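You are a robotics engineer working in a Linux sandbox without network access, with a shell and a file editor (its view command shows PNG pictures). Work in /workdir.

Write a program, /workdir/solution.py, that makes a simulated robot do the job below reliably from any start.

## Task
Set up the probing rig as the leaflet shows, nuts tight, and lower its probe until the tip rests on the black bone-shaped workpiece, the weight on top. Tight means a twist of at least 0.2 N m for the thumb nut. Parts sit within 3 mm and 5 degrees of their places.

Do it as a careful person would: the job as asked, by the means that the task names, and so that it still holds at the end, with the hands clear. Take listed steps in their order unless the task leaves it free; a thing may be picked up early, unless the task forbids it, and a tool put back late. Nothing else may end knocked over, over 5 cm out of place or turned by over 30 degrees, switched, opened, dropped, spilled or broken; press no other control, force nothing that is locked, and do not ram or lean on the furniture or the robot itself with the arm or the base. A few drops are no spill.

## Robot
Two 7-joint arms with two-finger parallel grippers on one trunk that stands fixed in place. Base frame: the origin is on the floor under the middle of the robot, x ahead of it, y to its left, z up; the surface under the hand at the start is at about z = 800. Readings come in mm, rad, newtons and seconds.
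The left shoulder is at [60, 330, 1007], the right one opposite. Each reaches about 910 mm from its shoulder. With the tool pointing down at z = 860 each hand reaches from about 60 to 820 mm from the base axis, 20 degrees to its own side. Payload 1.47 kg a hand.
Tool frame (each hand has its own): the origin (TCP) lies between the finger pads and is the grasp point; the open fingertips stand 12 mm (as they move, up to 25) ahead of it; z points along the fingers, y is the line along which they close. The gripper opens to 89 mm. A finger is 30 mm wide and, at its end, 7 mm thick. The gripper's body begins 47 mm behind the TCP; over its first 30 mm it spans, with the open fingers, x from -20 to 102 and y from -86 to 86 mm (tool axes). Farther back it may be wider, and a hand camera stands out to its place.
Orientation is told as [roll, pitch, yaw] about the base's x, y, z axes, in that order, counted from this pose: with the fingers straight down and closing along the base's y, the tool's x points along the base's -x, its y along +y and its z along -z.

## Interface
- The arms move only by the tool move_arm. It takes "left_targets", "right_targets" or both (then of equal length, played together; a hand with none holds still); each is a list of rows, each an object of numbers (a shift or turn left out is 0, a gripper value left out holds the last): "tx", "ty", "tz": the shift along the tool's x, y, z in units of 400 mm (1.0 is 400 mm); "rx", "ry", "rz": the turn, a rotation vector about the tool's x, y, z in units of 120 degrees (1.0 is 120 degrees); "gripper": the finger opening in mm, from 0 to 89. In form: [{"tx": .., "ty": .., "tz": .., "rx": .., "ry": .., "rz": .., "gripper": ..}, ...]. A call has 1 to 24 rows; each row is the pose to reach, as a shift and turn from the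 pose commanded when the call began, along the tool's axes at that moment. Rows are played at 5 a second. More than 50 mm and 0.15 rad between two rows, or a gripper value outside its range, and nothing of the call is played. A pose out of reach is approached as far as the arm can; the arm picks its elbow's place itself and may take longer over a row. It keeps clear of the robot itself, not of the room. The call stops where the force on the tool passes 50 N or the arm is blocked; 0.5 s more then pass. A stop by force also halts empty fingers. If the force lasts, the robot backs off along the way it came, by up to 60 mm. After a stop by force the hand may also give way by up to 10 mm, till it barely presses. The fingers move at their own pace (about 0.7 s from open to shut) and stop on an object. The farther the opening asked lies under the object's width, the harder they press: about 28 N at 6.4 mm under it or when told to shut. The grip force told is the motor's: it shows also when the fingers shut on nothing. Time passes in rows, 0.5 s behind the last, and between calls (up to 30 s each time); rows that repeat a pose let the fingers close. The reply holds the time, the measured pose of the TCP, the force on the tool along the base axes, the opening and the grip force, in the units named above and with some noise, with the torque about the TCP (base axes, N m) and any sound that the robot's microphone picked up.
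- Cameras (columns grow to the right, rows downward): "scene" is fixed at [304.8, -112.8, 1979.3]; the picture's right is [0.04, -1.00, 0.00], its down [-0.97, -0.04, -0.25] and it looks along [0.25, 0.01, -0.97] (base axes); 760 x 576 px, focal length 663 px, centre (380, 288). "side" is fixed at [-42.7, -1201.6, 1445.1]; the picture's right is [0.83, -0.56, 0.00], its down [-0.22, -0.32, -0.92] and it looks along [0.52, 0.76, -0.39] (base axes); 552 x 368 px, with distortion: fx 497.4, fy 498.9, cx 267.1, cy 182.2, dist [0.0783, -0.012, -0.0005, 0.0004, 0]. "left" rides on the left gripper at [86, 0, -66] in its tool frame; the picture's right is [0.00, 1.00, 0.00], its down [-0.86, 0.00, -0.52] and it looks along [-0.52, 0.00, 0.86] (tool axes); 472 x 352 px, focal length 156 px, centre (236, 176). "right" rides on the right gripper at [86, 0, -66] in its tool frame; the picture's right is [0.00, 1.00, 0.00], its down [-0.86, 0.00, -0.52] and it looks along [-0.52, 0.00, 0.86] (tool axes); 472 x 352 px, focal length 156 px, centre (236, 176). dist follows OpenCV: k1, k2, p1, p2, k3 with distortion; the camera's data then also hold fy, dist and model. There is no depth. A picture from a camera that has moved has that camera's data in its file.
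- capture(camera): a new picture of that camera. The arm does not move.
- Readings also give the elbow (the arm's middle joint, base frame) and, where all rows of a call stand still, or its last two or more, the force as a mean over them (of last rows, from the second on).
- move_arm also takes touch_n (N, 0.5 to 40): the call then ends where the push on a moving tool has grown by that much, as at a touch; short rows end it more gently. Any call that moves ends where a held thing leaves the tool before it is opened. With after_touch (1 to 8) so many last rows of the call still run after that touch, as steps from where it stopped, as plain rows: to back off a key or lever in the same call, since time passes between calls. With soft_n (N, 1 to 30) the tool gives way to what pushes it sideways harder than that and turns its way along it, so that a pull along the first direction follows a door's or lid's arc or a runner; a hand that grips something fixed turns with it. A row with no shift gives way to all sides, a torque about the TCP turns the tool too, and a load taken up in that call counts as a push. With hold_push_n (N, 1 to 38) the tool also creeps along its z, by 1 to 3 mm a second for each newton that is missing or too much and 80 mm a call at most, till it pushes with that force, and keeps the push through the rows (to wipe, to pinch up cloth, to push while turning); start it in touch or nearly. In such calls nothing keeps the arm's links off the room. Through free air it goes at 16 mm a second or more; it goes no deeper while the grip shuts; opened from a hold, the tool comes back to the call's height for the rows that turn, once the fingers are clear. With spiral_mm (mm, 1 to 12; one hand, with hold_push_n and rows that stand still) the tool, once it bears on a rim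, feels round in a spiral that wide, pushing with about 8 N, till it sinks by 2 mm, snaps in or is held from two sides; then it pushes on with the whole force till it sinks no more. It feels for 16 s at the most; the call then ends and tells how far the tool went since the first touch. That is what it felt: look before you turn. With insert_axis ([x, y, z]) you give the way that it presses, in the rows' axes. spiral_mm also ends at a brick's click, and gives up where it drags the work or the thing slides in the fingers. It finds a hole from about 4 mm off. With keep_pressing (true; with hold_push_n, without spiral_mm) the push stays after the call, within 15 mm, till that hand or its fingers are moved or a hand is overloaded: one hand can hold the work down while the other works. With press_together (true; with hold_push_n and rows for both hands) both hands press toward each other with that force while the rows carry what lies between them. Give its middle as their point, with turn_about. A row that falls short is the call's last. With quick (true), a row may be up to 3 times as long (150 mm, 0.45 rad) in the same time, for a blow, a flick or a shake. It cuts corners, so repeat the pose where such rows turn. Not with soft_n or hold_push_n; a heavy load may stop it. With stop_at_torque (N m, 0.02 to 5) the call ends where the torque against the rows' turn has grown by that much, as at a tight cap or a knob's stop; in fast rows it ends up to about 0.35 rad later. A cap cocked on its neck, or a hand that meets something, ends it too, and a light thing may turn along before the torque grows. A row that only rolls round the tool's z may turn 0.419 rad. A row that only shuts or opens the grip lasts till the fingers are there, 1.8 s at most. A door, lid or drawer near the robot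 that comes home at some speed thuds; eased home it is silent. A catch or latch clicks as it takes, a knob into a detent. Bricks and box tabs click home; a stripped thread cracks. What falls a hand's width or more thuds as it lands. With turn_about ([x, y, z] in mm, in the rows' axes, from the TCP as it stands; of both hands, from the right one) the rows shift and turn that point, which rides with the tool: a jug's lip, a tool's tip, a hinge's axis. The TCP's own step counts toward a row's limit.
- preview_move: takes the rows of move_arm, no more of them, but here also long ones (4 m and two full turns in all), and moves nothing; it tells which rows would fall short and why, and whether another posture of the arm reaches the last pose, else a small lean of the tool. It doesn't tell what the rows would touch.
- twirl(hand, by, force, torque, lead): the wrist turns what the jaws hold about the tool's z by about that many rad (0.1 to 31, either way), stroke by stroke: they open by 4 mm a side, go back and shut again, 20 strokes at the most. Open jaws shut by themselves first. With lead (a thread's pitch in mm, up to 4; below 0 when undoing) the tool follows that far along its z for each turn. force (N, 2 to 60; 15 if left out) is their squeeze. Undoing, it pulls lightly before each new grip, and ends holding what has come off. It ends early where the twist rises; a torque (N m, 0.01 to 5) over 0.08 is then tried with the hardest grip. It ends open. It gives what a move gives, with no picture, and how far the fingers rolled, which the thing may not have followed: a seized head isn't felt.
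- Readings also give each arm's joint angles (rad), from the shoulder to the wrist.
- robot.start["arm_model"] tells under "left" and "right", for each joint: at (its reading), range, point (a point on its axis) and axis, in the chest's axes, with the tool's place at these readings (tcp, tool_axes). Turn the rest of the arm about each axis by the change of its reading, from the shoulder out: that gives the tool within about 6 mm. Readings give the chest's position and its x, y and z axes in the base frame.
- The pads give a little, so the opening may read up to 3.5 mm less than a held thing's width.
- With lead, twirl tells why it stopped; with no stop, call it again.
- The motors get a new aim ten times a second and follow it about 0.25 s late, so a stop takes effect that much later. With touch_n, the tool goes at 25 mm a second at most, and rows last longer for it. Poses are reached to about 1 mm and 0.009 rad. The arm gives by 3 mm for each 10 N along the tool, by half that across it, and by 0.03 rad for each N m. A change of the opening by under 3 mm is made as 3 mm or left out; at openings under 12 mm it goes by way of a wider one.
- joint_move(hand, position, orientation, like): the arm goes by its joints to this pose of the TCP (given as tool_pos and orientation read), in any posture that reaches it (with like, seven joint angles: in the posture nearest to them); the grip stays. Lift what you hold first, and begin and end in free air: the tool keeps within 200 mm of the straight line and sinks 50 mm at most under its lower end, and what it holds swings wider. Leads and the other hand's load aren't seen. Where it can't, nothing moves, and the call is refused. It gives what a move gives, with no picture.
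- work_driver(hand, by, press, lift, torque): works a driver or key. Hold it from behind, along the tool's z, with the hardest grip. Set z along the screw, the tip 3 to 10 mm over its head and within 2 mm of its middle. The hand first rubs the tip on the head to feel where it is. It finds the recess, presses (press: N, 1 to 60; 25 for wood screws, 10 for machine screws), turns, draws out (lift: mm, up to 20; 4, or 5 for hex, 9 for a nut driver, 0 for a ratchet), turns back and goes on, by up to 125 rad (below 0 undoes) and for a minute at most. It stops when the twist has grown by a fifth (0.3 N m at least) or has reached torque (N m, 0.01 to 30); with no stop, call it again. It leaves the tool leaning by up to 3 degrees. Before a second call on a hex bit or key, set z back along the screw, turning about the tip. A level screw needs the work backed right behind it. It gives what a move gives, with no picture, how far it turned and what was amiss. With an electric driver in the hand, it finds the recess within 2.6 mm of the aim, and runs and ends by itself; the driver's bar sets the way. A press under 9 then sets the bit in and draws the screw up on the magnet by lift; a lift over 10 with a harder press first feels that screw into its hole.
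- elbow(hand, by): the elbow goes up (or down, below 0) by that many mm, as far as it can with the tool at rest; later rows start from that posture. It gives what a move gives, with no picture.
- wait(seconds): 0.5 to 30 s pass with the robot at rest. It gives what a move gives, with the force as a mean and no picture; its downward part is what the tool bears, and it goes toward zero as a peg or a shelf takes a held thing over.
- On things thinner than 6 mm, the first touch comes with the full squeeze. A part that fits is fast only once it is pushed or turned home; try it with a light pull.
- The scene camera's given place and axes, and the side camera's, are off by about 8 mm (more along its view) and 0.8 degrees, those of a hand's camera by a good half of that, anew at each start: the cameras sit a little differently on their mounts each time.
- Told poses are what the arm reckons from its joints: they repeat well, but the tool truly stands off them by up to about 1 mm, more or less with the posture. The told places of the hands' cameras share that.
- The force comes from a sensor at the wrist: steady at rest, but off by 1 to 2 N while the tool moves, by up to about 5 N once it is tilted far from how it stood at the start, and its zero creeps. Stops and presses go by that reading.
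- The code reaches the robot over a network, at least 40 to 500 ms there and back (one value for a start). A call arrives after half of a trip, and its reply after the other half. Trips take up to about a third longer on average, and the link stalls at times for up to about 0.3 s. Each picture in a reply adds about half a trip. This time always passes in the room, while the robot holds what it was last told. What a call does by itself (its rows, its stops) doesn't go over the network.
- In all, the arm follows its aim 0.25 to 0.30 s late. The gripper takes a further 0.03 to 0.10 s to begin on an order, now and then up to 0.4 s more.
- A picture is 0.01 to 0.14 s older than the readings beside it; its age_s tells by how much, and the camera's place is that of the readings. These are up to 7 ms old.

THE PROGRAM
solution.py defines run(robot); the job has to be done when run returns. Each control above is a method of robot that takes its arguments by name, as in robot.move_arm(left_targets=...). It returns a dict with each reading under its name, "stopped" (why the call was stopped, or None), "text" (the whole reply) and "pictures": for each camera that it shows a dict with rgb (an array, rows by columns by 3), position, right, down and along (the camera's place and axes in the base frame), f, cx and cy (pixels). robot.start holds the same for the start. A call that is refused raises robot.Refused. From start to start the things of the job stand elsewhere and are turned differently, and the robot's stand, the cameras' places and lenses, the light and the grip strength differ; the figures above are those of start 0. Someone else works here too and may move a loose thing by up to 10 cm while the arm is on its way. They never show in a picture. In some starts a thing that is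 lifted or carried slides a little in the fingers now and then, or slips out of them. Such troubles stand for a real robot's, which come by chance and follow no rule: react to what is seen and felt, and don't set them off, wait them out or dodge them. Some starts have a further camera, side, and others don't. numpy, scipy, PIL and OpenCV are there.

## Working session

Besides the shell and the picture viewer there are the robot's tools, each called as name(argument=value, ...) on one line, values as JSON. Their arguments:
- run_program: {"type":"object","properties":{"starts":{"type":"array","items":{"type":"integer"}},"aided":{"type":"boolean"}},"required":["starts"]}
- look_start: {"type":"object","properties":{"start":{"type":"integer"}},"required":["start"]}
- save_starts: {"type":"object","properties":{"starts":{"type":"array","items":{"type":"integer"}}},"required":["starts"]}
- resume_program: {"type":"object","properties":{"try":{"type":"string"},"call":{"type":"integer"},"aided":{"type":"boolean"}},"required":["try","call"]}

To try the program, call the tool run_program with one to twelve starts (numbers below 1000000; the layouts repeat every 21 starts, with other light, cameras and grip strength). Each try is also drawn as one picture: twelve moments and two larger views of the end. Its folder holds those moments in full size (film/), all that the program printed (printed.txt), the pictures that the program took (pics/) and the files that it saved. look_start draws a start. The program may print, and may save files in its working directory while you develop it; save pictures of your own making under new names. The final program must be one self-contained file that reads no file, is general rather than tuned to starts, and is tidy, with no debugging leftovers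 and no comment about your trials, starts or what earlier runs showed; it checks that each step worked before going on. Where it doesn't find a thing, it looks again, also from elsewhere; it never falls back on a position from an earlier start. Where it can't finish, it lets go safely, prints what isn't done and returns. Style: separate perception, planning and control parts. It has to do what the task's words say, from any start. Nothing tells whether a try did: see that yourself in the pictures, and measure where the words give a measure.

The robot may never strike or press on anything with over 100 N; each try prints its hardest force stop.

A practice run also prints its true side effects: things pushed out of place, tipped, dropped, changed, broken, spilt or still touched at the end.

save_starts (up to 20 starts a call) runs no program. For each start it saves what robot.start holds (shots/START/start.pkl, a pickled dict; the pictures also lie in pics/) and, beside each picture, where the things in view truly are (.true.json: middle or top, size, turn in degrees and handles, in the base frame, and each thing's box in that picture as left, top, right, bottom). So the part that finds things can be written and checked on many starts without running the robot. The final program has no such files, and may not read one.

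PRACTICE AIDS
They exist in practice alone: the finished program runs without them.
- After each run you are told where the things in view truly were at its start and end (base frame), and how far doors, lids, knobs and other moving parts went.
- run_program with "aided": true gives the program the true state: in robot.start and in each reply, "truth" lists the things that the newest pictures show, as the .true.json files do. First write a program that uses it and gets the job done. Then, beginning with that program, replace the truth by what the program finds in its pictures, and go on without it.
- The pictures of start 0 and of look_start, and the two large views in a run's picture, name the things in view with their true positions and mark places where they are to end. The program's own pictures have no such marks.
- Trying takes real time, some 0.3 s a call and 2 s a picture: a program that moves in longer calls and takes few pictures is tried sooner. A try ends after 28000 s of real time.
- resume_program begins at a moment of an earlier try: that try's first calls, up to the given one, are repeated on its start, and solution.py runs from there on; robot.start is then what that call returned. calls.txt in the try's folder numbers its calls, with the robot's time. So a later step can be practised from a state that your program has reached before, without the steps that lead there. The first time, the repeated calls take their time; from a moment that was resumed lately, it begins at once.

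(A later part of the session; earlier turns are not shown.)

```bash
cd /workdir && cat src/a_geometry.py src/b_shapes.py
```

```text
"""Sets up the probing rig as its leaflet shows.

The file has five parts: geometry, the shapes of things, perception, planning and control, followed by the job
itself. Lengths are in mm, angles in rad, and poses are 4 x 4 matrices in the robot's base frame.
"""

import contextlib
import copy
import functools
import itertools
import warnings
from dataclasses import dataclass

import cv2
import numpy as np
from scipy.optimize import least_squares
from scipy.spatial.transform import Rotation


class Setback(Exception):
    """Something did not work out; the job looks again, at `spot` if one is given, and makes a new try."""

    def __init__(self, reason, spot=None):
        super().__init__(reason)
        self.spot = spot


# ======================================================================================================================
# Geometry
# ======================================================================================================================

UP = np.array([0.0, 0.0, 1.0])
FINGERS_DOWN = np.diag([-1.0, 1.0, -1.0])


def turn(vector):
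    """Rotation matrices for one or many rotation vectors."""
    vector = np.asarray(vector, float)
    return Rotation.from_rotvec(vector.reshape(-1, 3)).as_matrix().reshape(vector.shape[:-1] + (3, 3))


def turn_vector(rotation):
    return Rotation.from_matrix(rotation).as_rotvec()


def about(axis, angle):
    return turn(np.multiply.outer(angle, np.eye(3)["xyz".index(axis)]))


def pose(position=(0.0, 0.0, 0.0), rotation=np.eye(3)):
    position = np.asarray(position, float)
    result = np.zeros(np.broadcast_shapes(position.shape[:-1], rotation.shape[:-2]) + (4, 4))
    result[..., :3, :3], result[..., :3, 3], result[..., 3, 3] = rotation, position, 1.0
    return result


def inverse(frame):
    back = np.swapaxes(frame[..., :3, :3], -1, -2)
    return pose(-np.einsum("...ij,...j->...i", back, frame[..., :3, 3]), back)


def apply(frame, points):
    """Carries a point, or rows of points, out of one or many frames."""
    points = np.asarray(points, float)
    if points.ndim == 1:
        return frame[..., :3, :3] @ points + frame[..., :3, 3]
    return points @ np.swapaxes(frame[..., :3, :3], -1, -2) + frame[..., None, :3, 3]


def shifted(frame, shift):
    return pose(frame[..., :3, 3] + shift, frame[..., :3, :3])


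def raised(frame, height):
    return shifted(frame, np.multiply.outer(height, UP))


def twisted(frame, twist, pivot):
    """The frame after a shift (twist[:3]) and a turn (twist[3:]) about the pivot."""
    spin = turn(twist[..., 3:])
    position = np.einsum("...ij,...j->...i", spin, frame[..., :3, 3] - pivot) + pivot + twist[..., :3]
    return pose(position, spin @ frame[..., :3, :3])


def between(start, end, fraction):
    spin = turn(np.multiply.outer(fraction, turn_vector(end[:3, :3] @ start[:3, :3].T)))
    return pose(start[:3, 3] + np.multiply.outer(fraction, end[:3, 3] - start[:3, 3]), spin @ start[:3, :3])


def gap(first, second):
    """Distance and angle between two poses."""
    return (np.linalg.norm(first[:3, 3] - second[:3, 3]),
            np.linalg.norm(turn_vector(first[:3, :3] @ second[:3, :3].T)))


def apart(first, second):
    """Distance between points as seen from above."""
    return np.linalg.norm((first - second)[..., :2], axis=-1)


def unit(vector):
    return vector / (np.linalg.norm(vector, axis=-1, keepdims=True) + 1e-9)


def tilt(frame):
    return np.arccos(np.clip(frame[..., 2, 2], -1.0, 1.0))


def heading(frame):
    return np.arctan2(frame[..., 1, 0], frame[..., 0, 0])


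def swing(source, target):
    """The smallest rotation that takes one unit vector onto another."""
    axis = np.cross(source, target)
    angle = np.arctan2(np.linalg.norm(axis, axis=-1), np.sum(source * target, -1))
    return turn(unit(axis + [1e-7, 0.0, 0.0]) * angle[..., None])


def aligned(frame, direction, pivot=(0.0, 0.0, 0.0)):
    """The frame turned about one of its own points until its z has the given direction."""
    rotation = swing(frame[:3, 2], direction) @ frame[:3, :3]
    return pose(apply(frame, pivot) - rotation @ pivot, rotation)


def tool_rotation(facing, lean=0.0):
    """Fingers down with the camera towards `facing`; a positive lean points them that way and raises the camera."""
    return about("z", facing) @ about("y", -np.asarray(lean)) @ np.diag([1.0, -1.0, -1.0])


def rotation_from_axes(axes):
    return Rotation.from_matrix(np.transpose(axes)).as_matrix()


def rotation_from_reading(angles):
    return Rotation.from_euler("xyz", angles).as_matrix() @ FINGERS_DOWN


def reading_from_rotation(rotation):
    with warnings.catch_warnings():
        warnings.simplefilter("ignore")
        return Rotation.from_matrix(rotation @ FINGERS_DOWN).as_euler("xyz")


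def lattice(*axes):
    return np.stack(np.meshgrid(*axes, indexing="ij"), -1).reshape(-1, len(axes))


def spaced(low, high, step):
    return np.linspace(low, high, int(np.ceil((high - low) / step - 1e-6)) + 1)


def circle(radius, centre=(0.0, 0.0), count=32):
    angles = np.arange(count) * 2 * np.pi / count
    return np.c_[np.cos(angles), np.sin(angles)] * radius + centre


def rectangle(x_low, x_high, y_low, y_high):
    return np.array([[x_low, y_low], [x_high, y_low], [x_high, y_high], [x_low, y_high]], float)


def at_height(points, height):
    return np.c_[points, np.full(len(points), float(height))]


def prism(outline, low, high):
    return np.vstack([at_height(outline, low), at_height(outline, high)])


def walk(loop, step, least=8):
    """Evenly spaced points on a closed polygon, with their directions and their spacing."""
    closed = np.vstack([loop, loop[:1]])
    along = np.r_[0.0, np.cumsum(np.linalg.norm(np.diff(closed, axis=0), axis=1))]
    count = max(least, int(round(along[-1] / step)))

    def point(distance):
        return np.stack([np.interp(distance % along[-1], along, closed[:, k]) for k in range(2)], -1)

    stations = (np.arange(count) + 0.5) * along[-1] / count
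    return point(stations), unit(point(stations + 1.5) - point(stations - 1.5)), along[-1] / count


def blend_outline(strokes, fillet, grow=0.0):
    """Outline of round-ended strokes (start, end, radius) with filleted inner corners, counter-clockwise."""
    scale, half = 5.0, 100.0
    canvas = np.zeros((int(2 * half * scale),) * 2, np.uint8)
    grid = lattice(*[np.arange(len(canvas)) / scale - half] * 2)[:, ::-1]
    for start, end, radius in strokes:
        start, span = np.array(start, float), np.subtract(end, start)
        along = np.clip((grid - start) @ span / max(span @ span, 1e-9), 0.0, 1.0)
        inside = np.linalg.norm(grid - start - along[:, None] * span, axis=1) <= radius + fillet
        canvas |= inside.reshape(canvas.shape)
    depth = cv2.distanceTransform(canvas, cv2.DIST_L2, cv2.DIST_MASK_PRECISE) / scale
    loops, _ = cv2.findContours(np.uint8(depth > fillet - grow), cv2.RETR_EXTERNAL, cv2.CHAIN_APPROX_NONE)
    return loops[0][::-4, 0] / scale - half


# ======================================================================================================================
# Shapes of the parts, the bench and the hand
# ======================================================================================================================

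METAL, DARK, RED, BRASS, BLUE = range(5)


@dataclass
class Marks:
    """What a shape shows to each of N eyes: M edge points with direction and visible length, and K colour spots."""

    points: np.ndarray
    tangents: np.ndarray
    lengths: np.ndarray
    spots: np.ndarray
    spot_weights: np.ndarray
    tones: np.ndarray


@dataclass
class Grip:
    """A line along a part's z on which the pads can close, across the part's y after a turn by `angle`."""

    place: tuple
    angle: float
    width: float
    low: float
    high: float
    most_lean: float
    price: float = 0.0


class Turned:
    """A body of revolution about z with its foot at the origin: sections (low, high, radius, tone) and a ball."""

    printed = False
    round = True
    ELEVATIONS = np.radians(np.arange(-87.5, 88.0, 5.0))

    def __init__(self, name, sections, bore=0.0, ball=None, anchor=None, chamfer=0.0):
        self.name, self.bore, self.ball = name, bore, ball
        self.reversible = len(sections) == 1
        self.sections = [(low + chamfer, high - chamfer, radius - chamfer / 6, tone)
                         for low, high, radius, tone in sections]
        self.solids = [section[:3] for section in sections]
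        self.pieces = [prism(circle(radius, count=16), a, b) for low, high, radius in self.solids
                       for a, b in itertools.pairwise(spaced(low, high, 9.0))]
        if ball:
            centre, radius, _ = ball
            self.solids.append((centre - 0.55 * radius, centre + 0.55 * radius, 0.9 * radius))
            self.pieces.append(np.vstack([at_height(circle(radius * np.cos(a), count=12), centre + radius * np.sin(a))
                                          for a in np.radians([-80, -40, 0, 40, 80])]))
        self.skin = np.unique(np.vstack(self.pieces), axis=0)
        self.height = self.skin[:, 2].max()
        self.radius = max(solid[2] for solid in self.solids)
        self.anchor = np.array([0.0, 0.0, anchor or self.height / 2])
        self.size = max(self.height / 2, self.radius)
        self.cue = max(section[3] for section in sections)
        widest = [solid for solid in self.solids if solid[2] == self.radius]
        self.grips = [Grip((0.0, 0.0), 0.0, 2 * self.radius, widest[0][0], widest[-1][1], 1.75 if self.reversible else np.pi)]
        self.core = np.vstack([at_height(circle(0.6 * radius, count=4), z) for low, high, radius in self.solids
                               for z in spaced(low + 2.0, high - 2.0, 6.0)])
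        views = [self._seen_from(self.anchor + 170.0 * np.array([np.cos(e), 0.0, np.sin(e)]), self.size / 3.5)
                 for e in self.ELEVATIONS]
        self.table = [np.float32([view[k] for view in views]) for k in range(5)]
        self.tones = views[0][5]

    def contains(self, points):
        radii, heights = np.hypot(points[:, 0], points[:, 1]), points[:, 2]
        return np.any([(heights > low + 1.5) & (heights < high - 1.5) & (radii < radius - 1.5)
                       for low, high, radius in self.solids], 0)

    def marks(self, eyes, fine):
        azimuth = np.arctan2(eyes[:, 1], eyes[:, 0])
        reach = np.hypot(eyes[:, 0], eyes[:, 1])
        if fine:
            *arrays, tones = self._seen_from(np.array([reach[0], 0.0, eyes[0, 2]]), 1.8)
            points, tangents, lengths, spots, weights = (array[None] for array in arrays)
        else:
            elevation = np.arctan2(eyes[:, 2] - self.anchor[2], reach)
            index = np.clip((elevation / np.pi + 0.5) * len(self.ELEVATIONS), 0, len(self.ELEVATIONS) - 1).astype(int)
            points, tangents, lengths, spots, weights = (array[index] for array in self.table)
            tones = self.tones
        spin = np.zeros((len(eyes), 3, 3), np.float32)
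        spin[:, 0, 0] = spin[:, 1, 1] = np.cos(azimuth)
        spin[:, 0, 1], spin[:, 1, 0], spin[:, 2, 2] = np.sin(azimuth), -np.sin(azimuth), 1.0
        return Marks(points @ spin, tangents @ spin, lengths, spots @ spin, weights, tones)

    def _seen_from(self, eye, step):
        """Rims, limbs and colour spots as seen from an eye in the x-z plane."""
        edges, spots = [], []

        def add_ring(height, radius, shown=True):
            ring = circle(1.0, count=max(8, 2 * int(np.pi * radius / step)))
            edges.append((at_height(ring * radius, height), at_height(ring[:, ::-1] * [-1, 1], 0.0),
                          np.full(len(ring), shown * 2 * np.pi * radius / len(ring))))

        for height, radius in sorted({(z, r) for low, high, r, _ in self.sections for z in (low, high)}):
            add_ring(height, radius)
        if self.bore:
            add_ring(self.sections[-1][1], self.bore, eye[2] > self.height)
            add_ring(0.0, self.bore, eye[2] < 0.0)
        for low, high, radius, tone in self.sections:
            count = max(1, int(round((high - low) / step)))
            heights = low + (np.arange(count) + 0.5) * (high - low) / count
            grazing = np.arccos(min(1.0, radius / max(eye[0], 1e-6)))
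            for side in (-1.0, 1.0):
                limb = np.tile([radius * np.cos(grazing), side * radius * np.sin(grazing)], (count, 1))
                edges.append((np.c_[limb, heights], np.tile(UP, (count, 1)),
                              np.full(count, (grazing > 0.3) * (high - low) / count)))
            wall = radius * np.array([[0.87, -0.5], [0.87, 0.5]])
            face = circle(0.75 * radius, count=4)
            spots += [(p, tone, radius * (high - low)) for p in at_height(wall, (low + high) / 2)]
            spots += [(p, tone, radius * radius * 0.8) for p in at_height(face, high if eye[2] > high else low)]
        if self.ball:
            height, radius, tone = self.ball
            sight = unit(eye - height * UP)
            plane = np.array([[0.0, 1.0, 0.0], np.cross(sight, [0.0, 1.0, 0.0])])
            ring = circle(1.0, count=max(8, 2 * int(np.pi * radius / step)))
            edges.append((height * UP + radius * ring @ plane, (ring[:, ::-1] * [-1, 1]) @ plane,
                          np.full(len(ring), 2 * np.pi * radius / len(ring))))
            spots.append((height * UP + radius * sight, tone, np.pi * radius * radius))
        points, tangents, lengths = (np.concatenate(column) for column in zip(*edges))
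        places, tones, areas = (np.array(column) for column in zip(*spots))
        return points, tangents, lengths * self._open(points, eye), places, areas * self._open(places, eye), tones

    def _open(self, points, eye):
        """Which points the body itself does not hide from the eye."""
        rays = eye - points
        rise = np.where(np.abs(rays[:, 2]) < 1e-6, 1e-6, rays[:, 2])
        nearest = -np.sum(points[:, :2] * rays[:, :2], 1) / (np.sum(rays[:, :2] ** 2, 1) + 1e-9)
        hidden = np.zeros(len(points), bool)
        for low, high, radius, *_ in self.sections + self.solids[len(self.sections):]:
            first, last = np.sort([(low + 0.1 - points[:, 2]) / rise, (high - 0.1 - points[:, 2]) / rise], axis=0)
            closest = points[:, :2] + np.clip(nearest, np.maximum(first, 0.0), last)[:, None] * rays[:, :2]
            hidden |= (last > 0.0) & (np.hypot(*closest.T) < radius - 0.1)
        return ~hidden


class Flat:
    """Outlines drawn up along z from the origin, with round holes (centre, radius) through them."""

    round = False
    cue = DARK

    def __init__(self, name, outlines, height, holes=(), spots=(), tone=METAL, grips=(), reversible=False,
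                 printed=False, coarse_step=8.0):
        self.name, self.outlines, self.height, self.holes = name, outlines, height, holes
        self.grips, self.reversible, self.printed = grips, reversible, printed
        corners = np.vstack(outlines)
        self.anchor = np.r_[(corners.min(0) + corners.max(0)) / 2, height / 2]
        self.size = np.ptp(corners, axis=0).max() / 2
        self.spots = at_height(np.reshape(spots, (-1, 2)), height)
        self.tones = np.full(len(self.spots), tone)
        self.core = self.spots - height / 2 * UP
        self.edges = {False: self._edges(coarse_step, False), True: self._edges(2.5, not printed)}
        rim = np.vstack([walk(outline, 2.5)[0] for outline in outlines])
        self.skin = prism(rim, 0.0, height)
        cuts = spaced(corners[:, 0].min(), corners[:, 0].max(), 8.0)
        self.pieces = [prism(rim[(rim[:, 0] > a - 2.6) & (rim[:, 0] < b + 2.6)], 0.0, height)
                       for a, b in itertools.pairwise(cuts)] if holes else [prism(corners, 0.0, height)]

    def _edges(self, step, with_foot):
        """Rows of point, direction, length and whether the edge lies at the foot."""
        loops = [(outline, self.height) for outline in self.outlines]
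        loops += [(circle(radius, centre), self.height) for centre, radius in self.holes]
        loops += [(outline, 0.0) for outline in self.outlines if with_foot]
        rows = []
        for loop, height in loops:
            points, tangents, length = walk(loop, step)
            rows.append(np.c_[at_height(points, height), at_height(tangents, 0.0),
                              np.tile([length, height < self.height], (len(points), 1))])
        return np.float32(np.vstack(rows))

    def contains(self, points):
        outline = np.float32(self.outlines[0])
        return np.array([1.5 < z < self.height - 1.5 and cv2.pointPolygonTest(outline, (x, y), True) > 1.5
                         for x, y, z in points.tolist()])

    def marks(self, eyes, fine):
        edges = self.edges[fine]
        points, tangents, lengths, at_foot = edges[:, :3], edges[:, 3:6], edges[:, 6], edges[:, 7] > 0
        if fine:
            lengths = lengths * (~at_foot | (np.sum(np.cross(tangents, UP) * unit(eyes[0] - points), 1) > 0.1))
        return Marks(points[None], tangents[None], lengths * (eyes[:, 2:] > self.height), self.spots[None],
                     np.ones((1, len(self.spots))), self.tones)


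BONE_STROKES = [((-40, 0), (-40, 0), 24.0), ((-40, 0), (40, 0), 11.0), ((40, 0), (40, 0), 16.0)]
BOW_SPINE = [(-30.0, 0.0), (-17.4, 10.1), (0.0, 14.9), (17.4, 10.1), (30.0, 0.0)]
BOW_STROKES = [(a, b, 14.5) for a, b in itertools.pairwise(BOW_SPINE)]
BRIDGE_OUTLINE = np.vstack([circle(5.0, corner, 16)[np.arange(4 * k, 4 * k + 5) % 16]
                            for k, corner in enumerate([(112, 12), (-112, 12), (-112, -12), (112, -12)])])

BONE_GRIPS = [Grip((7.5, 0.0), 0.0, 22.0, 0.0, 26.0, 0.45)] + [
    Grip((-40.0, 0.0), angle, 48.0, 0.0, 26.0, 0.55, 2.0) for angle in np.radians([-50, -25, 0, 25, 50])]
BOW_GRIPS = [Grip((0.0, 11.4), 0.0, 36.0, 0.0, 26.0, 0.1)] + [
    Grip((23.0 * side, 3.0), -0.5 * side, 33.0, 0.0, 26.0, 0.35, 3.0) for side in (-1, 1)]
BRIDGE_GRIPS = [Grip((x, 0.0), 0.0, 34.0, 0.0, 12.0, 0.3, (x / 25) ** 2) for x in np.arange(-60.0, 61.0, 20.0)]

DOWEL = Turned("dowel", [(0, 42, 6.0, METAL)], chamfer=1.5)
ROUND = Turned("round workpiece", [(0, 26, 22.0, DARK)], bore=7.5)
BALL = Turned("datum ball", [(0, 11, 6.0, METAL), (11, 25, 11.0, METAL), (25, 37, 3.5, METAL)], ball=(46, 10.0, METAL))
COLUMN = Turned("column", [(0, 72, 11.0, METAL)], bore=5.0)
NUT = Turned("thumb nut", [(0, 5.5, 7.0, BRASS), (5.5, 16, 13.5, BRASS)], bore=4.0)
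BUSH = Turned("guide bush", [(0, 11, 8.0, RED), (11, 25, 14.0, RED)], bore=5.8)
PROBE = Turned("probe", [(10, 85, 5.0, METAL), (85, 99, 11.0, DARK), (99, 105, 21.0, METAL), (105, 123, 21.0, BLUE),
                         (123, 129, 21.0, METAL), (129, 147, 4.8, METAL)], ball=(3, 3.0, RED), anchor=114)
WEIGHT = Turned("weight", [(0, 14, 24.0, DARK)], bore=5.3)
BONE = Flat("bone-shaped workpiece", [blend_outline(BONE_STROKES, 16.0)], 26.0, [((-40, 0), 7.2), ((40, 0), 7.2)],
            [(-56, 0), (-40, 16), (-40, -16), (-22, 0), (-8, 0), (8, 0), (24, 0), (40, 11), (40, -11)], DARK, BONE_GRIPS)
BOW = Flat("bowed workpiece", [blend_outline(BOW_STROKES, 14.0)], 26.0, [((-30, 0), 7.2), ((30, 0), 7.2)],
           [(-38, -7), (-18, 4), (-18, 18), (0, 8), (0, 22), (18, 4), (18, 18), (38, -7)], DARK, BOW_GRIPS)
BRIDGE = Flat("bridge", [BRIDGE_OUTLINE], 12.0, [((-100, 0), 5.0), ((0, 0), 8.5), ((100, 0), 5.0)],
              [(x, y) for x in (-75, -30, 30, 75) for y in (-9, 9)], METAL, BRIDGE_GRIPS, reversible=True,
              coarse_step=14.0)

# The base's frame has its origin in the middle of its top face.
BASE_THICKNESS, HOLE_DEPTH, STUD_HEIGHT = 18.0, 12.0, 98.0
BONE_PLACE, BOW_PLACE, ROUND_PLACE, BALL_PLACE = (0.0, 40.0), (-62.0, -52.0), (32.0, -45.0), (98.0, -45.0)
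DOWEL_PLACES = [(-40.0, 40.0), (40.0, 40.0), (-92.0, -52.0), (-32.0, -52.0), ROUND_PLACE]
STUD_PLACES = [(-100.0, 40.0), (100.0, 40.0)]
BASE_OUTLINE = rectangle(-125, 125, -85, 85)
BASE = Flat("base", [BASE_OUTLINE], BASE_THICKNESS, spots=lattice([-110, -70, 0, 75, 110], [-70, 0, 75]), tone=DARK)
STUD = Turned("stud", [(0, STUD_HEIGHT, 4.0, METAL)])
BASE_PRINT = Flat("base print",
                  [blend_outline(BONE_STROKES, 16.0, 2.0) + BONE_PLACE, circle(24.0, ROUND_PLACE, 64),
                   blend_outline(BOW_STROKES, 14.0, 2.0) + BOW_PLACE],
                  0.0, [(place, 8.0) for place in DOWEL_PLACES + [BALL_PLACE]], printed=True, coarse_step=6.0)


@dataclass(eq=False)
class Step:
    """A part's place in the base's frame, how far it goes down into that place, how much of it is then out of sight,
    the earlier parts that it goes onto, how much of its way down it has to be screwed, and how much looser than most
    parts it sits."""

    shape: object
    place: tuple
    stroke: float
    sunk: float = 0.0
    mates: tuple = ()
    thread: float = 0.0
    play: float = 1.0


def read_leaflet():
    """The base's two studs, and the steps of the leaflet in their order."""
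    studs = tuple(Step(STUD, (*place, 0.0), 0.0) for place in STUD_PLACES)
    dowels = [Step(DOWEL, (*place, -HOLE_DEPTH), HOLE_DEPTH, HOLE_DEPTH) for place in DOWEL_PLACES]
    workpieces = [Step(shape, (*place, 0.0), DOWEL.height - HOLE_DEPTH, mates=tuple(mates)) for shape, place, mates
                  in ((ROUND, ROUND_PLACE, dowels[4:]), (BOW, BOW_PLACE, dowels[2:4]), (BONE, BONE_PLACE, dowels[:2]))]
    ball = Step(BALL, (*BALL_PLACE, -11.0), 11.0, 11.0)
    columns = [Step(COLUMN, stud.place, STUD_HEIGHT, mates=(stud,)) for stud in studs]
    bridge = Step(BRIDGE, (*BONE_PLACE, 72.0), STUD_HEIGHT - 72.0, mates=studs)
    nuts = [Step(NUT, (*stud.place[:2], 84.0), STUD_HEIGHT - 84.0, mates=(stud,), thread=7.5) for stud in studs]
    bush = Step(BUSH, (*BONE_PLACE, 73.0), 11.0, 11.0, (bridge,))
    probe = Step(PROBE, (*BONE_PLACE, BONE.height), 98.0 - BONE.height, mates=(bush,), play=4.0)
    weight = Step(WEIGHT, (*BONE_PLACE, BONE.height + 129.0), 18.0, mates=(probe,), play=4.0)
    return studs, [*dowels, *workpieces, ball, *columns, bridge, *nuts, bush, probe, weight]


STUDS, STEPS = read_leaflet()
TRAY_PARTS = [(BONE, BOW, ROUND, BALL, DOWEL), (PROBE, BRIDGE, WEIGHT, BUSH, NUT, COLUMN)]
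PART_SHAPES = (BONE, BOW, PROBE, BRIDGE, ROUND, WEIGHT, BUSH, NUT, COLUMN, BALL, DOWEL)
THREAD_PITCH, TIGHT = 1.25, 0.2

# The bench's frame has its origin on the table top, midway between the places of the two trays.
TABLE_LEVEL, TRAY_HEIGHT = 800.0, 6.0
TRAY_PLACES = [(0.0, 300.0), (0.0, -300.0)]
TRAY_OUTLINE = rectangle(-105, 105, -140, 140)
BOARD_OUTLINE = rectangle(135, 435, -143, 307) @ about("z", -0.0215)[:2, :2] + [7.7, -2.5]
TABLE_OUTLINE = rectangle(-380, 450, -625, 760)
TRAY = Flat("tray", [TRAY_OUTLINE], TRAY_HEIGHT, coarse_step=14.0)
BOARD = Flat("breadboard", [BOARD_OUTLINE], 14.5, coarse_step=14.0)
BENCH = Flat("bench", [TRAY_OUTLINE + place for place in TRAY_PLACES] + [BOARD_OUTLINE], TRAY_HEIGHT,
             spots=lattice([160, 200], [-110, 80, 270]), tone=DARK, coarse_step=30.0)
PLATE = Flat("steel plate", [rectangle(-20, 312, 483, 775)], 16.0)
BENCH_CLUTTER = ([prism(rectangle(200, 435, -143, 210), 15.0, 95.0)]
                 + [prism(circle(19.0, (x, 513), 12), 16.0, 34.0) for x in (5, 288)]
                 + [prism(rectangle(x, x + 8, -590, -158), 0.0, min(300.0, (x - 142) * 1.9)) for x in range(150, 330, 8)])
SOCKET = Turned("socket", [(0, 8, 10.0, METAL)], bore=6.8)
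TUBE = Turned("tube", [(0, 42, 9.5, METAL)], bore=6.0)
PEG = Turned("peg", [(0, 12, 4.0, METAL)])
REST = Flat("rest", [rectangle(-22, 22, -5, 5)], 10.0)
TUBE_PLACE = (0.0, 70.0)
TRAY_HOLDERS = [[(SOCKET, (-70.0, y)) for y in range(-108, 109, 54)] + [(SOCKET, (-5.0, 30.0))],
                [(TUBE, TUBE_PLACE), (PEG, (0.0, -40.0)), (PEG, (0.0, -100.0)), (PEG, (-70.0, -15.0)),
                 (REST, (75.0, -65.0)), (REST, (75.0, 65.0))]]

CAMERA_PLACE = np.array([86.0, 0.0, -66.0])


def finger_reach(opening):
    """How far the fingertips stand ahead of the tool's origin."""
    return np.sqrt(55.0 ** 2 - (opening / 2 - 9.0) ** 2) - 30.0


def both_sides(boxes):
    return boxes + [(x, (-y[1], -y[0]), z) for x, y, z in boxes]


def finger_boxes(opening):
    """Pads, finger backs and knuckles as (x, y, z) ranges in the tool's frame."""
    tip, half = finger_reach(opening), opening / 2
    return both_sides([((-15, 15), (half, half + 7), (tip - 12, tip)), ((-15, 15), (half, half + 14), (tip - 50, tip - 12)),
                       ((-14, 14), (half, half + 26), (tip - 62, tip - 42))])


def housing_boxes(opening):
    """Finger links, gripper body, connector, camera and wrist as (x, y, z) ranges in the tool's frame."""
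    return both_sides([((-10, 10), (opening / 2, 56 + 0.37 * opening), (-88, finger_reach(opening) - 58))]) + [
        ((-24, 32), (-54, 54), (-90, -46)), ((-35, 38), (-52, 52), (-160, -90)), ((-60, -25), (-25, 25), (-122, -80)),
        ((72, 114), (-19, 19), (-100, -60)), ((33, 80), (-7, 7), (-130, -88)), ((-42, 42), (-45, 45), (-230, -160))]


def box_skin(boxes, step):
    """Points on the faces of boxes."""
    skins = []
    for box in boxes:
        points = lattice(*[spaced(low, high, step) for low, high in box])
        skins.append(points[np.any((points == np.min(box, 1)) | (points == np.max(box, 1)), axis=1)])
    return np.vstack(skins)


@dataclass(eq=False)
class Part:
    """A part whose pose is known."""

    shape: object
    pose: np.ndarray
    support: float = 1.0
    examined: bool = False

    @property
    def centre(self):
        return apply(self.pose, self.shape.anchor)

    @property
    def skin(self):
        return apply(self.pose, self.shape.skin)

    def pieces(self):
        return [apply(self.pose, piece) for piece in self.shape.pieces]


class Terrain:
    """A height map of convex pieces on the table."""

    CELL, CORNER, SHAPE = 1.5, np.array([100.0, -800.0]), (640, 1120)

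    def __init__(self, floor, pieces):
        self.floor = floor
        self.maps = {0.0: np.full(self.SHAPE, floor, np.float32)}
        for piece in sorted(pieces, key=lambda corners: corners[:, 2].max()):
            cells = np.int32(np.rint((piece[:, 1::-1] - self.CORNER[::-1]) / self.CELL * 16))
            cv2.fillConvexPoly(self.maps[0.0], cv2.convexHull(cells), float(piece[:, 2].max()), shift=4)

    def height(self, points, margin=0.0):
        """The greatest height within `margin` of each point."""
        if margin not in self.maps:
            step = min(margin, 7.5)
            self.height(np.zeros((1, 3)), margin - step)
            reach = np.arange(-int(step / self.CELL), int(step / self.CELL) + 1) * self.CELL
            disc = np.uint8(np.hypot(*np.meshgrid(reach, reach)) <= step + 0.3)
            self.maps[margin] = cv2.dilate(self.maps[margin - step], disc)
        row, column = (np.clip((points[..., k] - self.CORNER[k]) / self.CELL + 0.5, 0, self.SHAPE[k] - 1).astype(np.int32)
                       for k in range(2))
        return self.maps[margin].ravel()[row * self.SHAPE[1] + column]

    def headroom(self, points, margin):
        """How far each set of points stays above everything within `margin` of it."""
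        return np.min(points[..., 2] - self.height(points, margin), -1)
```

```bash
cd /workdir && sed -n 1,380p src/c_perception.py
```

```text
# ======================================================================================================================
# Perception
# ======================================================================================================================

DIRECTIONS = 8


def told_camera(picture):
    return pose(picture["position"], rotation_from_axes([picture["right"], picture["down"], picture["along"]]))


class View:
    """A picture with its camera, its edge and colour maps, and the place of the hand that took it."""

    def __init__(self, picture, told, correction=np.eye(4), tool=None, opening=None):
        self.told = told
        self.focal, self.centre = float(picture["f"]), np.array([picture["cx"] - 0.5, picture["cy"] - 0.5])
        self.tool, self.opening = tool, opening
        self.image = cv2.GaussianBlur(np.float32(picture["rgb"]), (0, 0), 0.7)
        self.rows, self.columns = self.image.shape[:2]
        self.correct(correction)
        self._find_tones()
        self._find_edges(np.float32(picture["rgb"]))

    def correct(self, correction):
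        """Takes the camera's true seat on its mount into account."""
        self.camera = self.told @ correction
        self.eye = self.camera[:3, 3]
        self.to_camera = inverse(self.camera)
        self.depth = self.hand_depth = np.full((self.rows, self.columns), np.inf, np.float32)
        if self.tool is not None:
            boxes = finger_boxes(self.opening) + housing_boxes(self.opening)[:3]
            for box in boxes:
                self._paint(self.depth, apply(self.tool, lattice(*box)), 0.0)
            self.depth = self.hand_depth = cv2.erode(self.depth, np.ones((3, 3)))

    def from_tool(self):
        """The same view, told in the frame of the tool that took it."""
        view = copy.copy(self)
        view.camera = inverse(self.tool) @ self.camera
        view.eye, view.to_camera, view.tool = view.camera[:3, 3], inverse(view.camera), np.eye(4)
        return view

    def project(self, points):
        local = apply(self.to_camera, points)
        return local[..., :2] * self.focal / np.maximum(local[..., 2:], 5.0) + self.centre, local[..., 2]

    def hide_behind(self, parts, plates=()):
        """Notes at what depth known parts cover the picture, and blanks out the edges of known plates."""
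        self.depth = np.full_like(self.hand_depth, np.inf)
        pieces = [piece for part in parts for piece in part.pieces()]
        pixels, depths = self.project(np.reshape([piece.mean(0) for piece in pieces], (-1, 3)))
        for index in np.argsort(-depths):
            if depths[index] > 20.0 and np.abs(pixels[index] - self.centre).max() < self.columns:
                self._paint(self.depth, pieces[index], depths[index])
        self.depth = np.minimum(cv2.erode(self.depth, np.ones((3, 3))), self.hand_depth)
        blank = np.zeros(self.depth.shape, np.uint8)
        for plate in plates:
            pixels, depths, _, lengths, _ = outline_in(self, plate.shape, plate.pose[None], True)
            blank.ravel()[self.cells(pixels[0], depths[0])[0][lengths[0] > 0.0]] = 1 + plate.shape.printed
        self.depth[(cv2.dilate(blank, np.ones((3, 3))) > 0) | (cv2.dilate(blank, np.ones((5, 5))) > 1)] = 0.0

    def cells(self, pixels, depths, slack=6.0):
        """Flat pixel indices of projected points, and whether the points are in plain view."""
        column, row = np.rint(pixels[..., 0]).astype(np.int32), np.rint(pixels[..., 1]).astype(np.int32)
        inside = (column > 1) & (column < self.columns - 2) & (row > 1) & (row < self.rows - 2) & (depths > 20.0)
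        index = (row * self.columns + column) * inside
        return index, inside & (self.depth.ravel()[index] > depths + slack)

    def _paint(self, canvas, points, value):
        pixels = np.clip(self.project(points)[0], -3000, 3000)
        cv2.fillConvexPoly(canvas, cv2.convexHull(np.int32(np.rint(pixels))), float(value))

    def _find_tones(self):
        colours = self.image[self.hand_depth > 0][::7]
        light = colours.sum(1)
        table = np.median(colours[(light >= np.percentile(light, 65)) & (light <= np.percentile(light, 92))], 0)
        table = np.maximum(table, table[0] * np.array([1.0, 0.8, 0.65]))
        red, green, blue = np.moveaxis((self.image + 6.0) / (table + 6.0), -1, 0)
        is_red = (red > 1.55 * green) & (red > 1.4 * blue) & (red > 0.22)
        is_brass = (blue < 0.62 * green) & (green > 0.62 * red) & (red > 0.2)
        is_blue = (blue > 1.75 * red) & (blue > 0.25)
        plain = ~(is_red | is_brass | is_blue)
        self.tones = np.stack([plain & (green > 0.14), plain & (green < 0.52), is_red, is_brass, is_blue]).reshape(5, -1)

    def _find_edges(self, raw):
        smooth = cv2.GaussianBlur(raw, (0, 0), 1.0)
        crisp = smooth - 0.6 * cv2.GaussianBlur(raw, (0, 0), 3.0)
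        dx, dy = (cv2.Sobel(crisp, cv2.CV_32F, *order, scale=1 / 8) for order in ((1, 0), (0, 1)))
        xx, yy, xy = (dx * dx).mean(2), (dy * dy).mean(2), (dx * dy).mean(2)
        steepness = np.sqrt(np.hypot(xx - yy, 2 * xy))
        angle = 0.5 * np.arctan2(2 * xy, xx - yy)
        self.noise = max(0.3, float(np.percentile(steepness[self.hand_depth > 0], 45)))
        column, row = np.meshgrid(np.arange(self.columns, dtype=np.float32), np.arange(self.rows, dtype=np.float32))
        crest = np.ones(steepness.shape, bool)
        for side in (-1.0, 1.0):
            crest &= steepness >= cv2.remap(steepness, column + side * np.cos(angle), row + side * np.sin(angle),
                                            cv2.INTER_LINEAR)
        floor = 2.6 * self.noise + 0.2 * cv2.dilate(steepness, np.ones((7, 7)))
        strength = crest * steepness ** 3 / (steepness ** 3 + floor ** 3)
        narrow, wide = [], []
        for k in range(DIRECTIONS):
            aligned = np.float32(strength * np.maximum(np.cos(2 * (angle - k * np.pi / DIRECTIONS)), 0.0) ** 2)
            narrow.append(cv2.GaussianBlur(cv2.dilate(aligned, np.ones((3, 3))) * 0.7 + aligned * 0.3, (0, 0), 0.5))
            spread = cv2.GaussianBlur(cv2.dilate(aligned, np.ones((3, 3))), (0, 0), 1.3)
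            wide.append(np.clip(1.3 * (spread - 0.6 * cv2.blur(spread, (17, 17))), 0.0, 1.0))
        self.distances = [cv2.distanceTransform(np.uint8(~cue).reshape(crest.shape), cv2.DIST_L1, 3, dstType=cv2.CV_8U).ravel()
                          for cue in (strength > 0.35, *self.tones[1:])]
        self.edges = {False: np.uint8(np.array(narrow) * 255).ravel(), True: np.uint8(np.array(wide) * 255).ravel()}


def outline_in(view, shape, poses, fine):
    """A shape's marks in a view: pixels, depths, unit normals and lengths in pixels, with the marks themselves."""
    relative = np.float32(view.to_camera @ poses)
    eyes = -np.einsum("nji,nj->ni", relative[:, :3, :3], relative[:, :3, 3])
    marks = shape.marks(eyes, fine)
    spin = np.swapaxes(relative[:, :3, :3], 1, 2)
    points, tangents = marks.points @ spin + relative[:, None, :3, 3], marks.tangents @ spin
    depths = np.maximum(points[..., 2], 5.0)
    rays = points[..., :2] / depths[..., None]
    run = tangents[..., :2] - rays * tangents[..., 2:]
    stretch = np.sqrt(run[..., 0] ** 2 + run[..., 1] ** 2) + 1e-6
    normals = np.stack([-run[..., 1], run[..., 0]], -1) / stretch[..., None]
    return rays * view.focal + np.float32(view.centre), depths, normals, marks.lengths * stretch * view.focal / depths, marks


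def score(shape, poses, views, wide=False):
    """How well the views bear out each pose, from 0 to 1: edges where they belong, and the right colours."""
    found, sought, right_colour, coloured = np.zeros((4, len(poses)), np.float32)
    centres = apply(poses, shape.anchor)
    for view in views:
        pixels, depths = view.project(centres)
        margin = shape.size * view.focal / np.maximum(depths, 20.0)
        near = (depths > 20.0) & np.all(np.abs(pixels - view.centre) < view.centre + margin[:, None], axis=1)
        if view.tool is not None:
            near &= np.linalg.norm(centres - view.eye, axis=1) < 330.0 + shape.size
        chosen = np.flatnonzero(near)
        for batch in np.array_split(chosen, len(chosen) // 1500 + 1) if len(chosen) else ():
            pixels, depths, normals, lengths, marks = outline_in(view, shape, poses[batch], False)
            index, seen = view.cells(pixels, depths)
            direction = np.rint(np.arctan2(normals[..., 1], normals[..., 0]) * (DIRECTIONS / np.pi)).astype(np.int32)
            lengths = lengths * seen
            response = view.edges[wide][(direction % DIRECTIONS) * (view.rows * view.columns) + index]
            found[batch] += np.sum(lengths * response, 1) / 255
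            sought[batch] += lengths.sum(1)
            if len(marks.tones):
                index, seen = view.cells(*view.project(apply(poses[batch], marks.spots)))
                weights = marks.spot_weights * seen
                right_colour[batch] += np.sum(weights * view.tones[marks.tones, index], 1)
                coloured[batch] += weights.sum(1)
    return found / (sought + 40.0) * (0.15 + 0.85 * (right_colour + 1e-3) / (coloured + 1e-3))


def best_apart(shape, poses, scores, count, spacing, angle=0.5):
    """Indices of the best poses that differ from one another."""
    order = np.argsort(-scores)[:6000]
    centres, axes = apply(poses[order], shape.anchor), poses[order, :3, 2 if shape.round else 0]
    alive, kept = np.ones(len(order), bool), []
    while alive.any() and len(kept) < count:
        k = np.argmax(alive)
        kept.append(order[k])
        alive &= (np.linalg.norm(centres - centres[k], axis=1) > spacing) | (axes @ axes[k] < np.cos(angle))
    return np.array(kept, int)


def climb(shape, poses, views, spread, rounds=6, tries=40):
    """Improves each pose by a shrinking random search; `spread` holds the first step sizes along and about x, y, z."""
    random = np.random.default_rng(0)
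    for k in range(rounds):
        steps = random.normal(size=(len(poses), tries, 6)) * spread * 0.72 ** k
        steps[:, 0] = 0.0
        trials = twisted(poses[:, None], steps, apply(poses, shape.anchor)[:, None])
        scores = score(shape, trials.reshape(-1, 4, 4), views, wide=k < rounds // 2).reshape(len(poses), tries)
        poses = trials[np.arange(len(poses)), scores.argmax(1)]
    return poses, scores.max(1)


def match_edges(view, shape, frame, width, floor):
    """Looks for the edge (or printed line) next to each visible mark.

    Gives the marks' places, how far their pictures move along the normal for a shift of one mm, the offsets to the
    edges in pixels, the edges' strengths from 0 to 1, and the marks' lengths in pixels."""
    pixels, depths, normals, lengths, marks = outline_in(view, shape, frame[None], True)
    points = apply(frame, marks.points[0])
    keep = view.cells(pixels[0], depths[0], -4.0)[1] & (lengths[0] > 0.05) & (points[:, 2] > floor)
    pixels, depths, normals, lengths = (array[0][keep] for array in (pixels, depths, normals, lengths))
    if len(pixels) < 4:
        return None
    reach = np.ceil(2.5 * width) + 3.0
    offsets = np.arange(-reach, reach + 0.1, 0.5)
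    profile = 0.0
    for aside in (-1.0, 0.0, 1.0):
        path = pixels[:, None] + normals[:, None] * offsets[:, None] + aside * normals[:, None, ::-1] * [-1, 1]
        profile += cv2.remap(view.image, np.float32(path), None, cv2.INTER_LINEAR, borderMode=cv2.BORDER_REPLICATE) / 3
    if shape.printed:
        grey = profile.mean(2)
        signal, offsets = np.maximum(grey[:, 4:-4] - np.maximum(grey[:, :-8], grey[:, 8:]), 0.0) / 4, offsets[4:-4]
        peaks = grey[:, 4:-4]
    else:
        signal, offsets = np.sqrt(np.mean((profile[:, 3:] - profile[:, :-3]) ** 2, 2)) / 1.5, offsets[:-3] + 0.75
        peaks = signal
    floor = 4.5 * view.noise + 0.25 * signal.max(1, keepdims=True)
    strength = (signal ** 3 / (signal ** 3 + floor ** 3))[:, 1:-1]
    before, here, after = peaks[:, :-2], peaks[:, 1:-1], peaks[:, 2:]
    strength *= (here >= before) & (here > after)
    places = offsets[1:-1] + np.clip(0.25 * (before - after) / np.minimum(before + after - 2 * here, -1e-6), -0.3, 0.3)
    choice = np.argmax(strength * np.exp(-0.5 * (places / width) ** 2), 1)
    rows = np.arange(len(pixels))
    slope = np.c_[normals * view.focal, -np.sum(normals * (pixels - view.centre), 1)] / depths[:, None]
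    return points[keep], slope @ view.camera[:3, :3].T, places[rows, choice], strength[rows, choice], lengths


@dataclass
class Fit:
    pose: np.ndarray
    support: float
    seen: float
    information: np.ndarray


def fit(shape, frame, views, spread, widths=(2.5, 2.0, 1.5, 1.2, 1.0, 0.8, 0.8), play=0.6, axes=np.eye(3),
        floor=0.0, extras=()):
    """Draws a pose onto the edges in the views.

    `spread` is how far the pose may be off along and about `axes`, and `play` how far each camera may be off. Edges
    below `floor` are left out; `extras` are parts that are fixed in the same frame."""
    start = frame
    pivot = apply(frame, shape.anchor)
    basis = np.kron(np.eye(2), axes) * spread
    state = np.zeros(6 + 3 * len(views))
    support = seen = 0.0
    for width in widths:
        matrix, vector = np.eye(len(state)), -state.copy()
        support = seen = 0.0
        for (k, view), member in itertools.product(enumerate(views), [Part(shape, np.eye(4)), *extras]):
            own = np.r_[0:6, 6 + 3 * k:9 + 3 * k]
            matched = match_edges(view, member.shape, shifted(frame, play * state[own[6:]]) @ member.pose, width, floor)
            if matched is None:
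                continue
            points, slopes, offsets, strengths, lengths = matched
            jacobian = np.c_[np.c_[slopes, np.cross(points - pivot, slopes)] @ basis, play * slopes]
            weights = strengths * np.minimum(lengths, 4.0) / (1 + (offsets / (0.7 * width)) ** 2) ** 2
            matrix[np.ix_(own, own)] += jacobian.T @ (jacobian * weights[:, None])
            vector[own] += jacobian.T @ (weights * offsets)
            support += np.sum(lengths * strengths * np.exp(-0.5 * (offsets / 0.8) ** 2))
            seen += lengths.sum()
        state += 1.25 * np.linalg.solve(matrix, vector) if width > widths[-1] else np.linalg.solve(matrix, vector)
        frame = twisted(start, basis @ state[:6], pivot)
    covariance = basis @ np.linalg.inv(matrix)[:6, :6] @ basis.T
    return Fit(frame, support / (seen + 30.0), seen, np.linalg.inv(covariance + 1e-10 * np.eye(6)))


def leeway(across, up=1e-3, tilted=1e-5, turned=1e-5):
    """A spread for `fit`."""
    return np.array([across, across, up, tilted, tilted, turned])


def around(frame, pivot, reach, step, angles):
    """Poses shifted over the table and turned about the vertical."""
    shifts = spaced(-reach, reach, step)
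    moves = lattice(shifts, shifts, [0.0], [0.0], [0.0], angles)
    return twisted(frame, moves, apply(frame, pivot))


def find_in_scene(shape, view, places, angles):
    """The best few poses of a large flat thing in the scene camera's picture."""
    poses = pose(places[:, None], about("z", angles)).reshape(-1, 4, 4)
    dark = view.tones[DARK][view.cells(*view.project(apply(poses, shape.spots[::2])))[0]].mean(1)
    poses = poses[dark > 0.6]
    if not len(poses):
        return []
    poses = poses[best_apart(shape, poses, score(shape, poses, [view], wide=True), 8, 25.0, 0.2)]
    poses, scores = climb(shape, poses, [view], np.array([4, 4, 6, 0, 0, 3.0 / shape.size]), rounds=8)
    return [poses[k] for k in np.argsort(-scores)]


def find_print(view, guess, reach, angles):
    """Fits the base's printed pattern in one picture, searching round a guess."""
    poses = around(guess, np.zeros(3), reach, 2.5, angles)
    poses = poses[best_apart(BASE_PRINT, poses, score(BASE_PRINT, poses, [view], wide=True), 4, 6.0, 0.1)]
    poses, scores = climb(BASE_PRINT, poses, [view], np.array([2, 2, 4, 0.01, 0.01, 0.02]), rounds=8, tries=60)
    return fit(BASE_PRINT, poses[scores.argmax()], [view], leeway(9.0, 9.0, 0.03, 0.05), play=0.0)


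def find_plate(shape, views, guess, reach, turned):
    """Fits a tray or board that lies flat near a guess."""
    poses = around(guess, shape.anchor, reach, 4.0, spaced(-turned, turned, 0.025))
    poses = poses[best_apart(shape, poses, score(shape, poses, views, wide=True), 3, 8.0, 0.05)]
    fits = [fit(shape, frame, views, leeway(3.0, turned=0.02)) for frame in poses]
    return max(fits, key=lambda found: found.support)


def calibrate(sightings, base):
    """Finds the base and a hand camera's seat on its mount from (view, fit) pairs made with the camera as told."""
    arm_error = np.diag([0.5] * 3 + [0.002] * 3) ** 2
    whiten = [np.linalg.cholesky(np.linalg.inv(np.linalg.inv(found.information) + arm_error)).T for _, found in sightings]

    def unpack(values):
        return pose([values[0], values[1], base[2, 3]], about("z", values[2])), pose(values[3:6], turn(values[6:]))

    def misfit(values):
        frame, seat = unpack(values)
        rows = [values[3:] / ([8.0] * 3 + [0.012] * 3)]
        for (view, found), scale in zip(sightings, whiten):
            expected = view.told @ inverse(view.told @ seat) @ frame
            shift = apply(expected, BASE_PRINT.anchor) - apply(found.pose, BASE_PRINT.anchor)
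            rows.append(scale @ np.r_[shift, turn_vector(expected[:3, :3] @ found.pose[:3, :3].T)])
        return np.concatenate(rows)

    start = np.r_[base[:2, 3], heading(base), np.zeros(6)]
    return unpack(least_squares(misfit, start, loss="soft_l1", f_scale=2.0, x_scale="jac").x)


def resting_poses(shape, places, rotations):
    """The shape in each rotation with its anchor over each place and its lowest point at that place's height."""
    turned = shape.anchor @ np.swapaxes(rotations, 1, 2)
    turned[:, 2] = np.min(rotations[:, 2] @ shape.skin.T, 1)
    return pose(places[:, None] - turned, rotations).reshape(-1, 4, 4)


def likely_places(shape, views, places, height):
    """The places over which most views show the shape's colour or, for bare metal, some edge."""
    points = places + (height if shape.round else shape.height + 3.0) * UP
    hits, looks = np.zeros((2, len(places)))
    for view in views:
        pixels, depths = view.project(points)
        index, seen = view.cells(pixels, depths)
        seen &= np.linalg.norm(points - view.eye, axis=1) < 330.0
        bare = shape.radius * view.focal / np.maximum(depths, 20.0) if shape.cue in (METAL, BLUE) else 0.0
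        hits += seen * (view.distances[shape.cue][index] <= np.maximum(6.0, 1.3 * bare + 1.0))
        looks += seen
    return places[hits > 0.55 * looks + 0.3]


def overlap(first, second):
    """Whether two parts would take up the same room."""
    if np.linalg.norm(first.centre - second.centre) > 2.0 * (first.shape.size + second.shape.size):
        return False
    return any(np.any(one.shape.contains(apply(inverse(one.pose) @ other.pose, other.shape.core)))
               for one, other in ((first, second), (second, first)))


def grounded(shape, poses, ground):
    """Which poses rest on or near the ground without lying inside it."""
    return (ground.headroom(apply(poses, shape.core), 0.0) > -1.0) & (ground.headroom(apply(poses, shape.skin), 0.0) < 14.0)


def settled(shape, frame, ground):
    """The pose set down on the level surface that it all but stands or lies on, or the pose as it is."""
    slack = 0.09 if shape.size < 30.0 else 0.035
    flat = unit(frame[:3, 2] * [1.0, 1.0, 0.0])
    for axis in (UP, -UP, flat) if shape in (DOWEL, COLUMN, BUSH) else (UP, -UP):
        if frame[:3, 2] @ axis > np.cos(slack):
            frame = aligned(frame, axis, shape.anchor)
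    skin = apply(frame, shape.skin)
    drop = np.min(skin[:, 2] - ground.height(skin))
    return raised(frame, -drop) if -4.5 < drop < 2.5 else frame


def refit_resting(shape, frame, views, ground, across=1.5):
    """Refits a part that rests on the ground, keeping it there."""
    frame = settled(shape, frame, ground)
    wobble = 1e-3 if tilt(frame) < 1e-3 else 0.5 / shape.size
    found = fit(shape, frame, views, leeway(across, 0.3, wobble, min(0.1, across / shape.size)))
    found.pose = settled(shape, found.pose, ground)
    return found


def slide_along(shape, frame, views):
    """The best of the poses along the shape's long axis."""
    poses = frame @ pose(np.outer(np.arange(-12.0, 12.1, 1.5), UP if shape.round else [1.0, 0.0, 0.0]))
    return poses[np.argmax(score(shape, poses, views))]


def refine(shape, frame, views):
    wobble = min(0.15, 3.0 / shape.size)
    return fit(shape, frame, views, leeway(3.0, 3.0, wobble, wobble))


def attitudes(shape):
```

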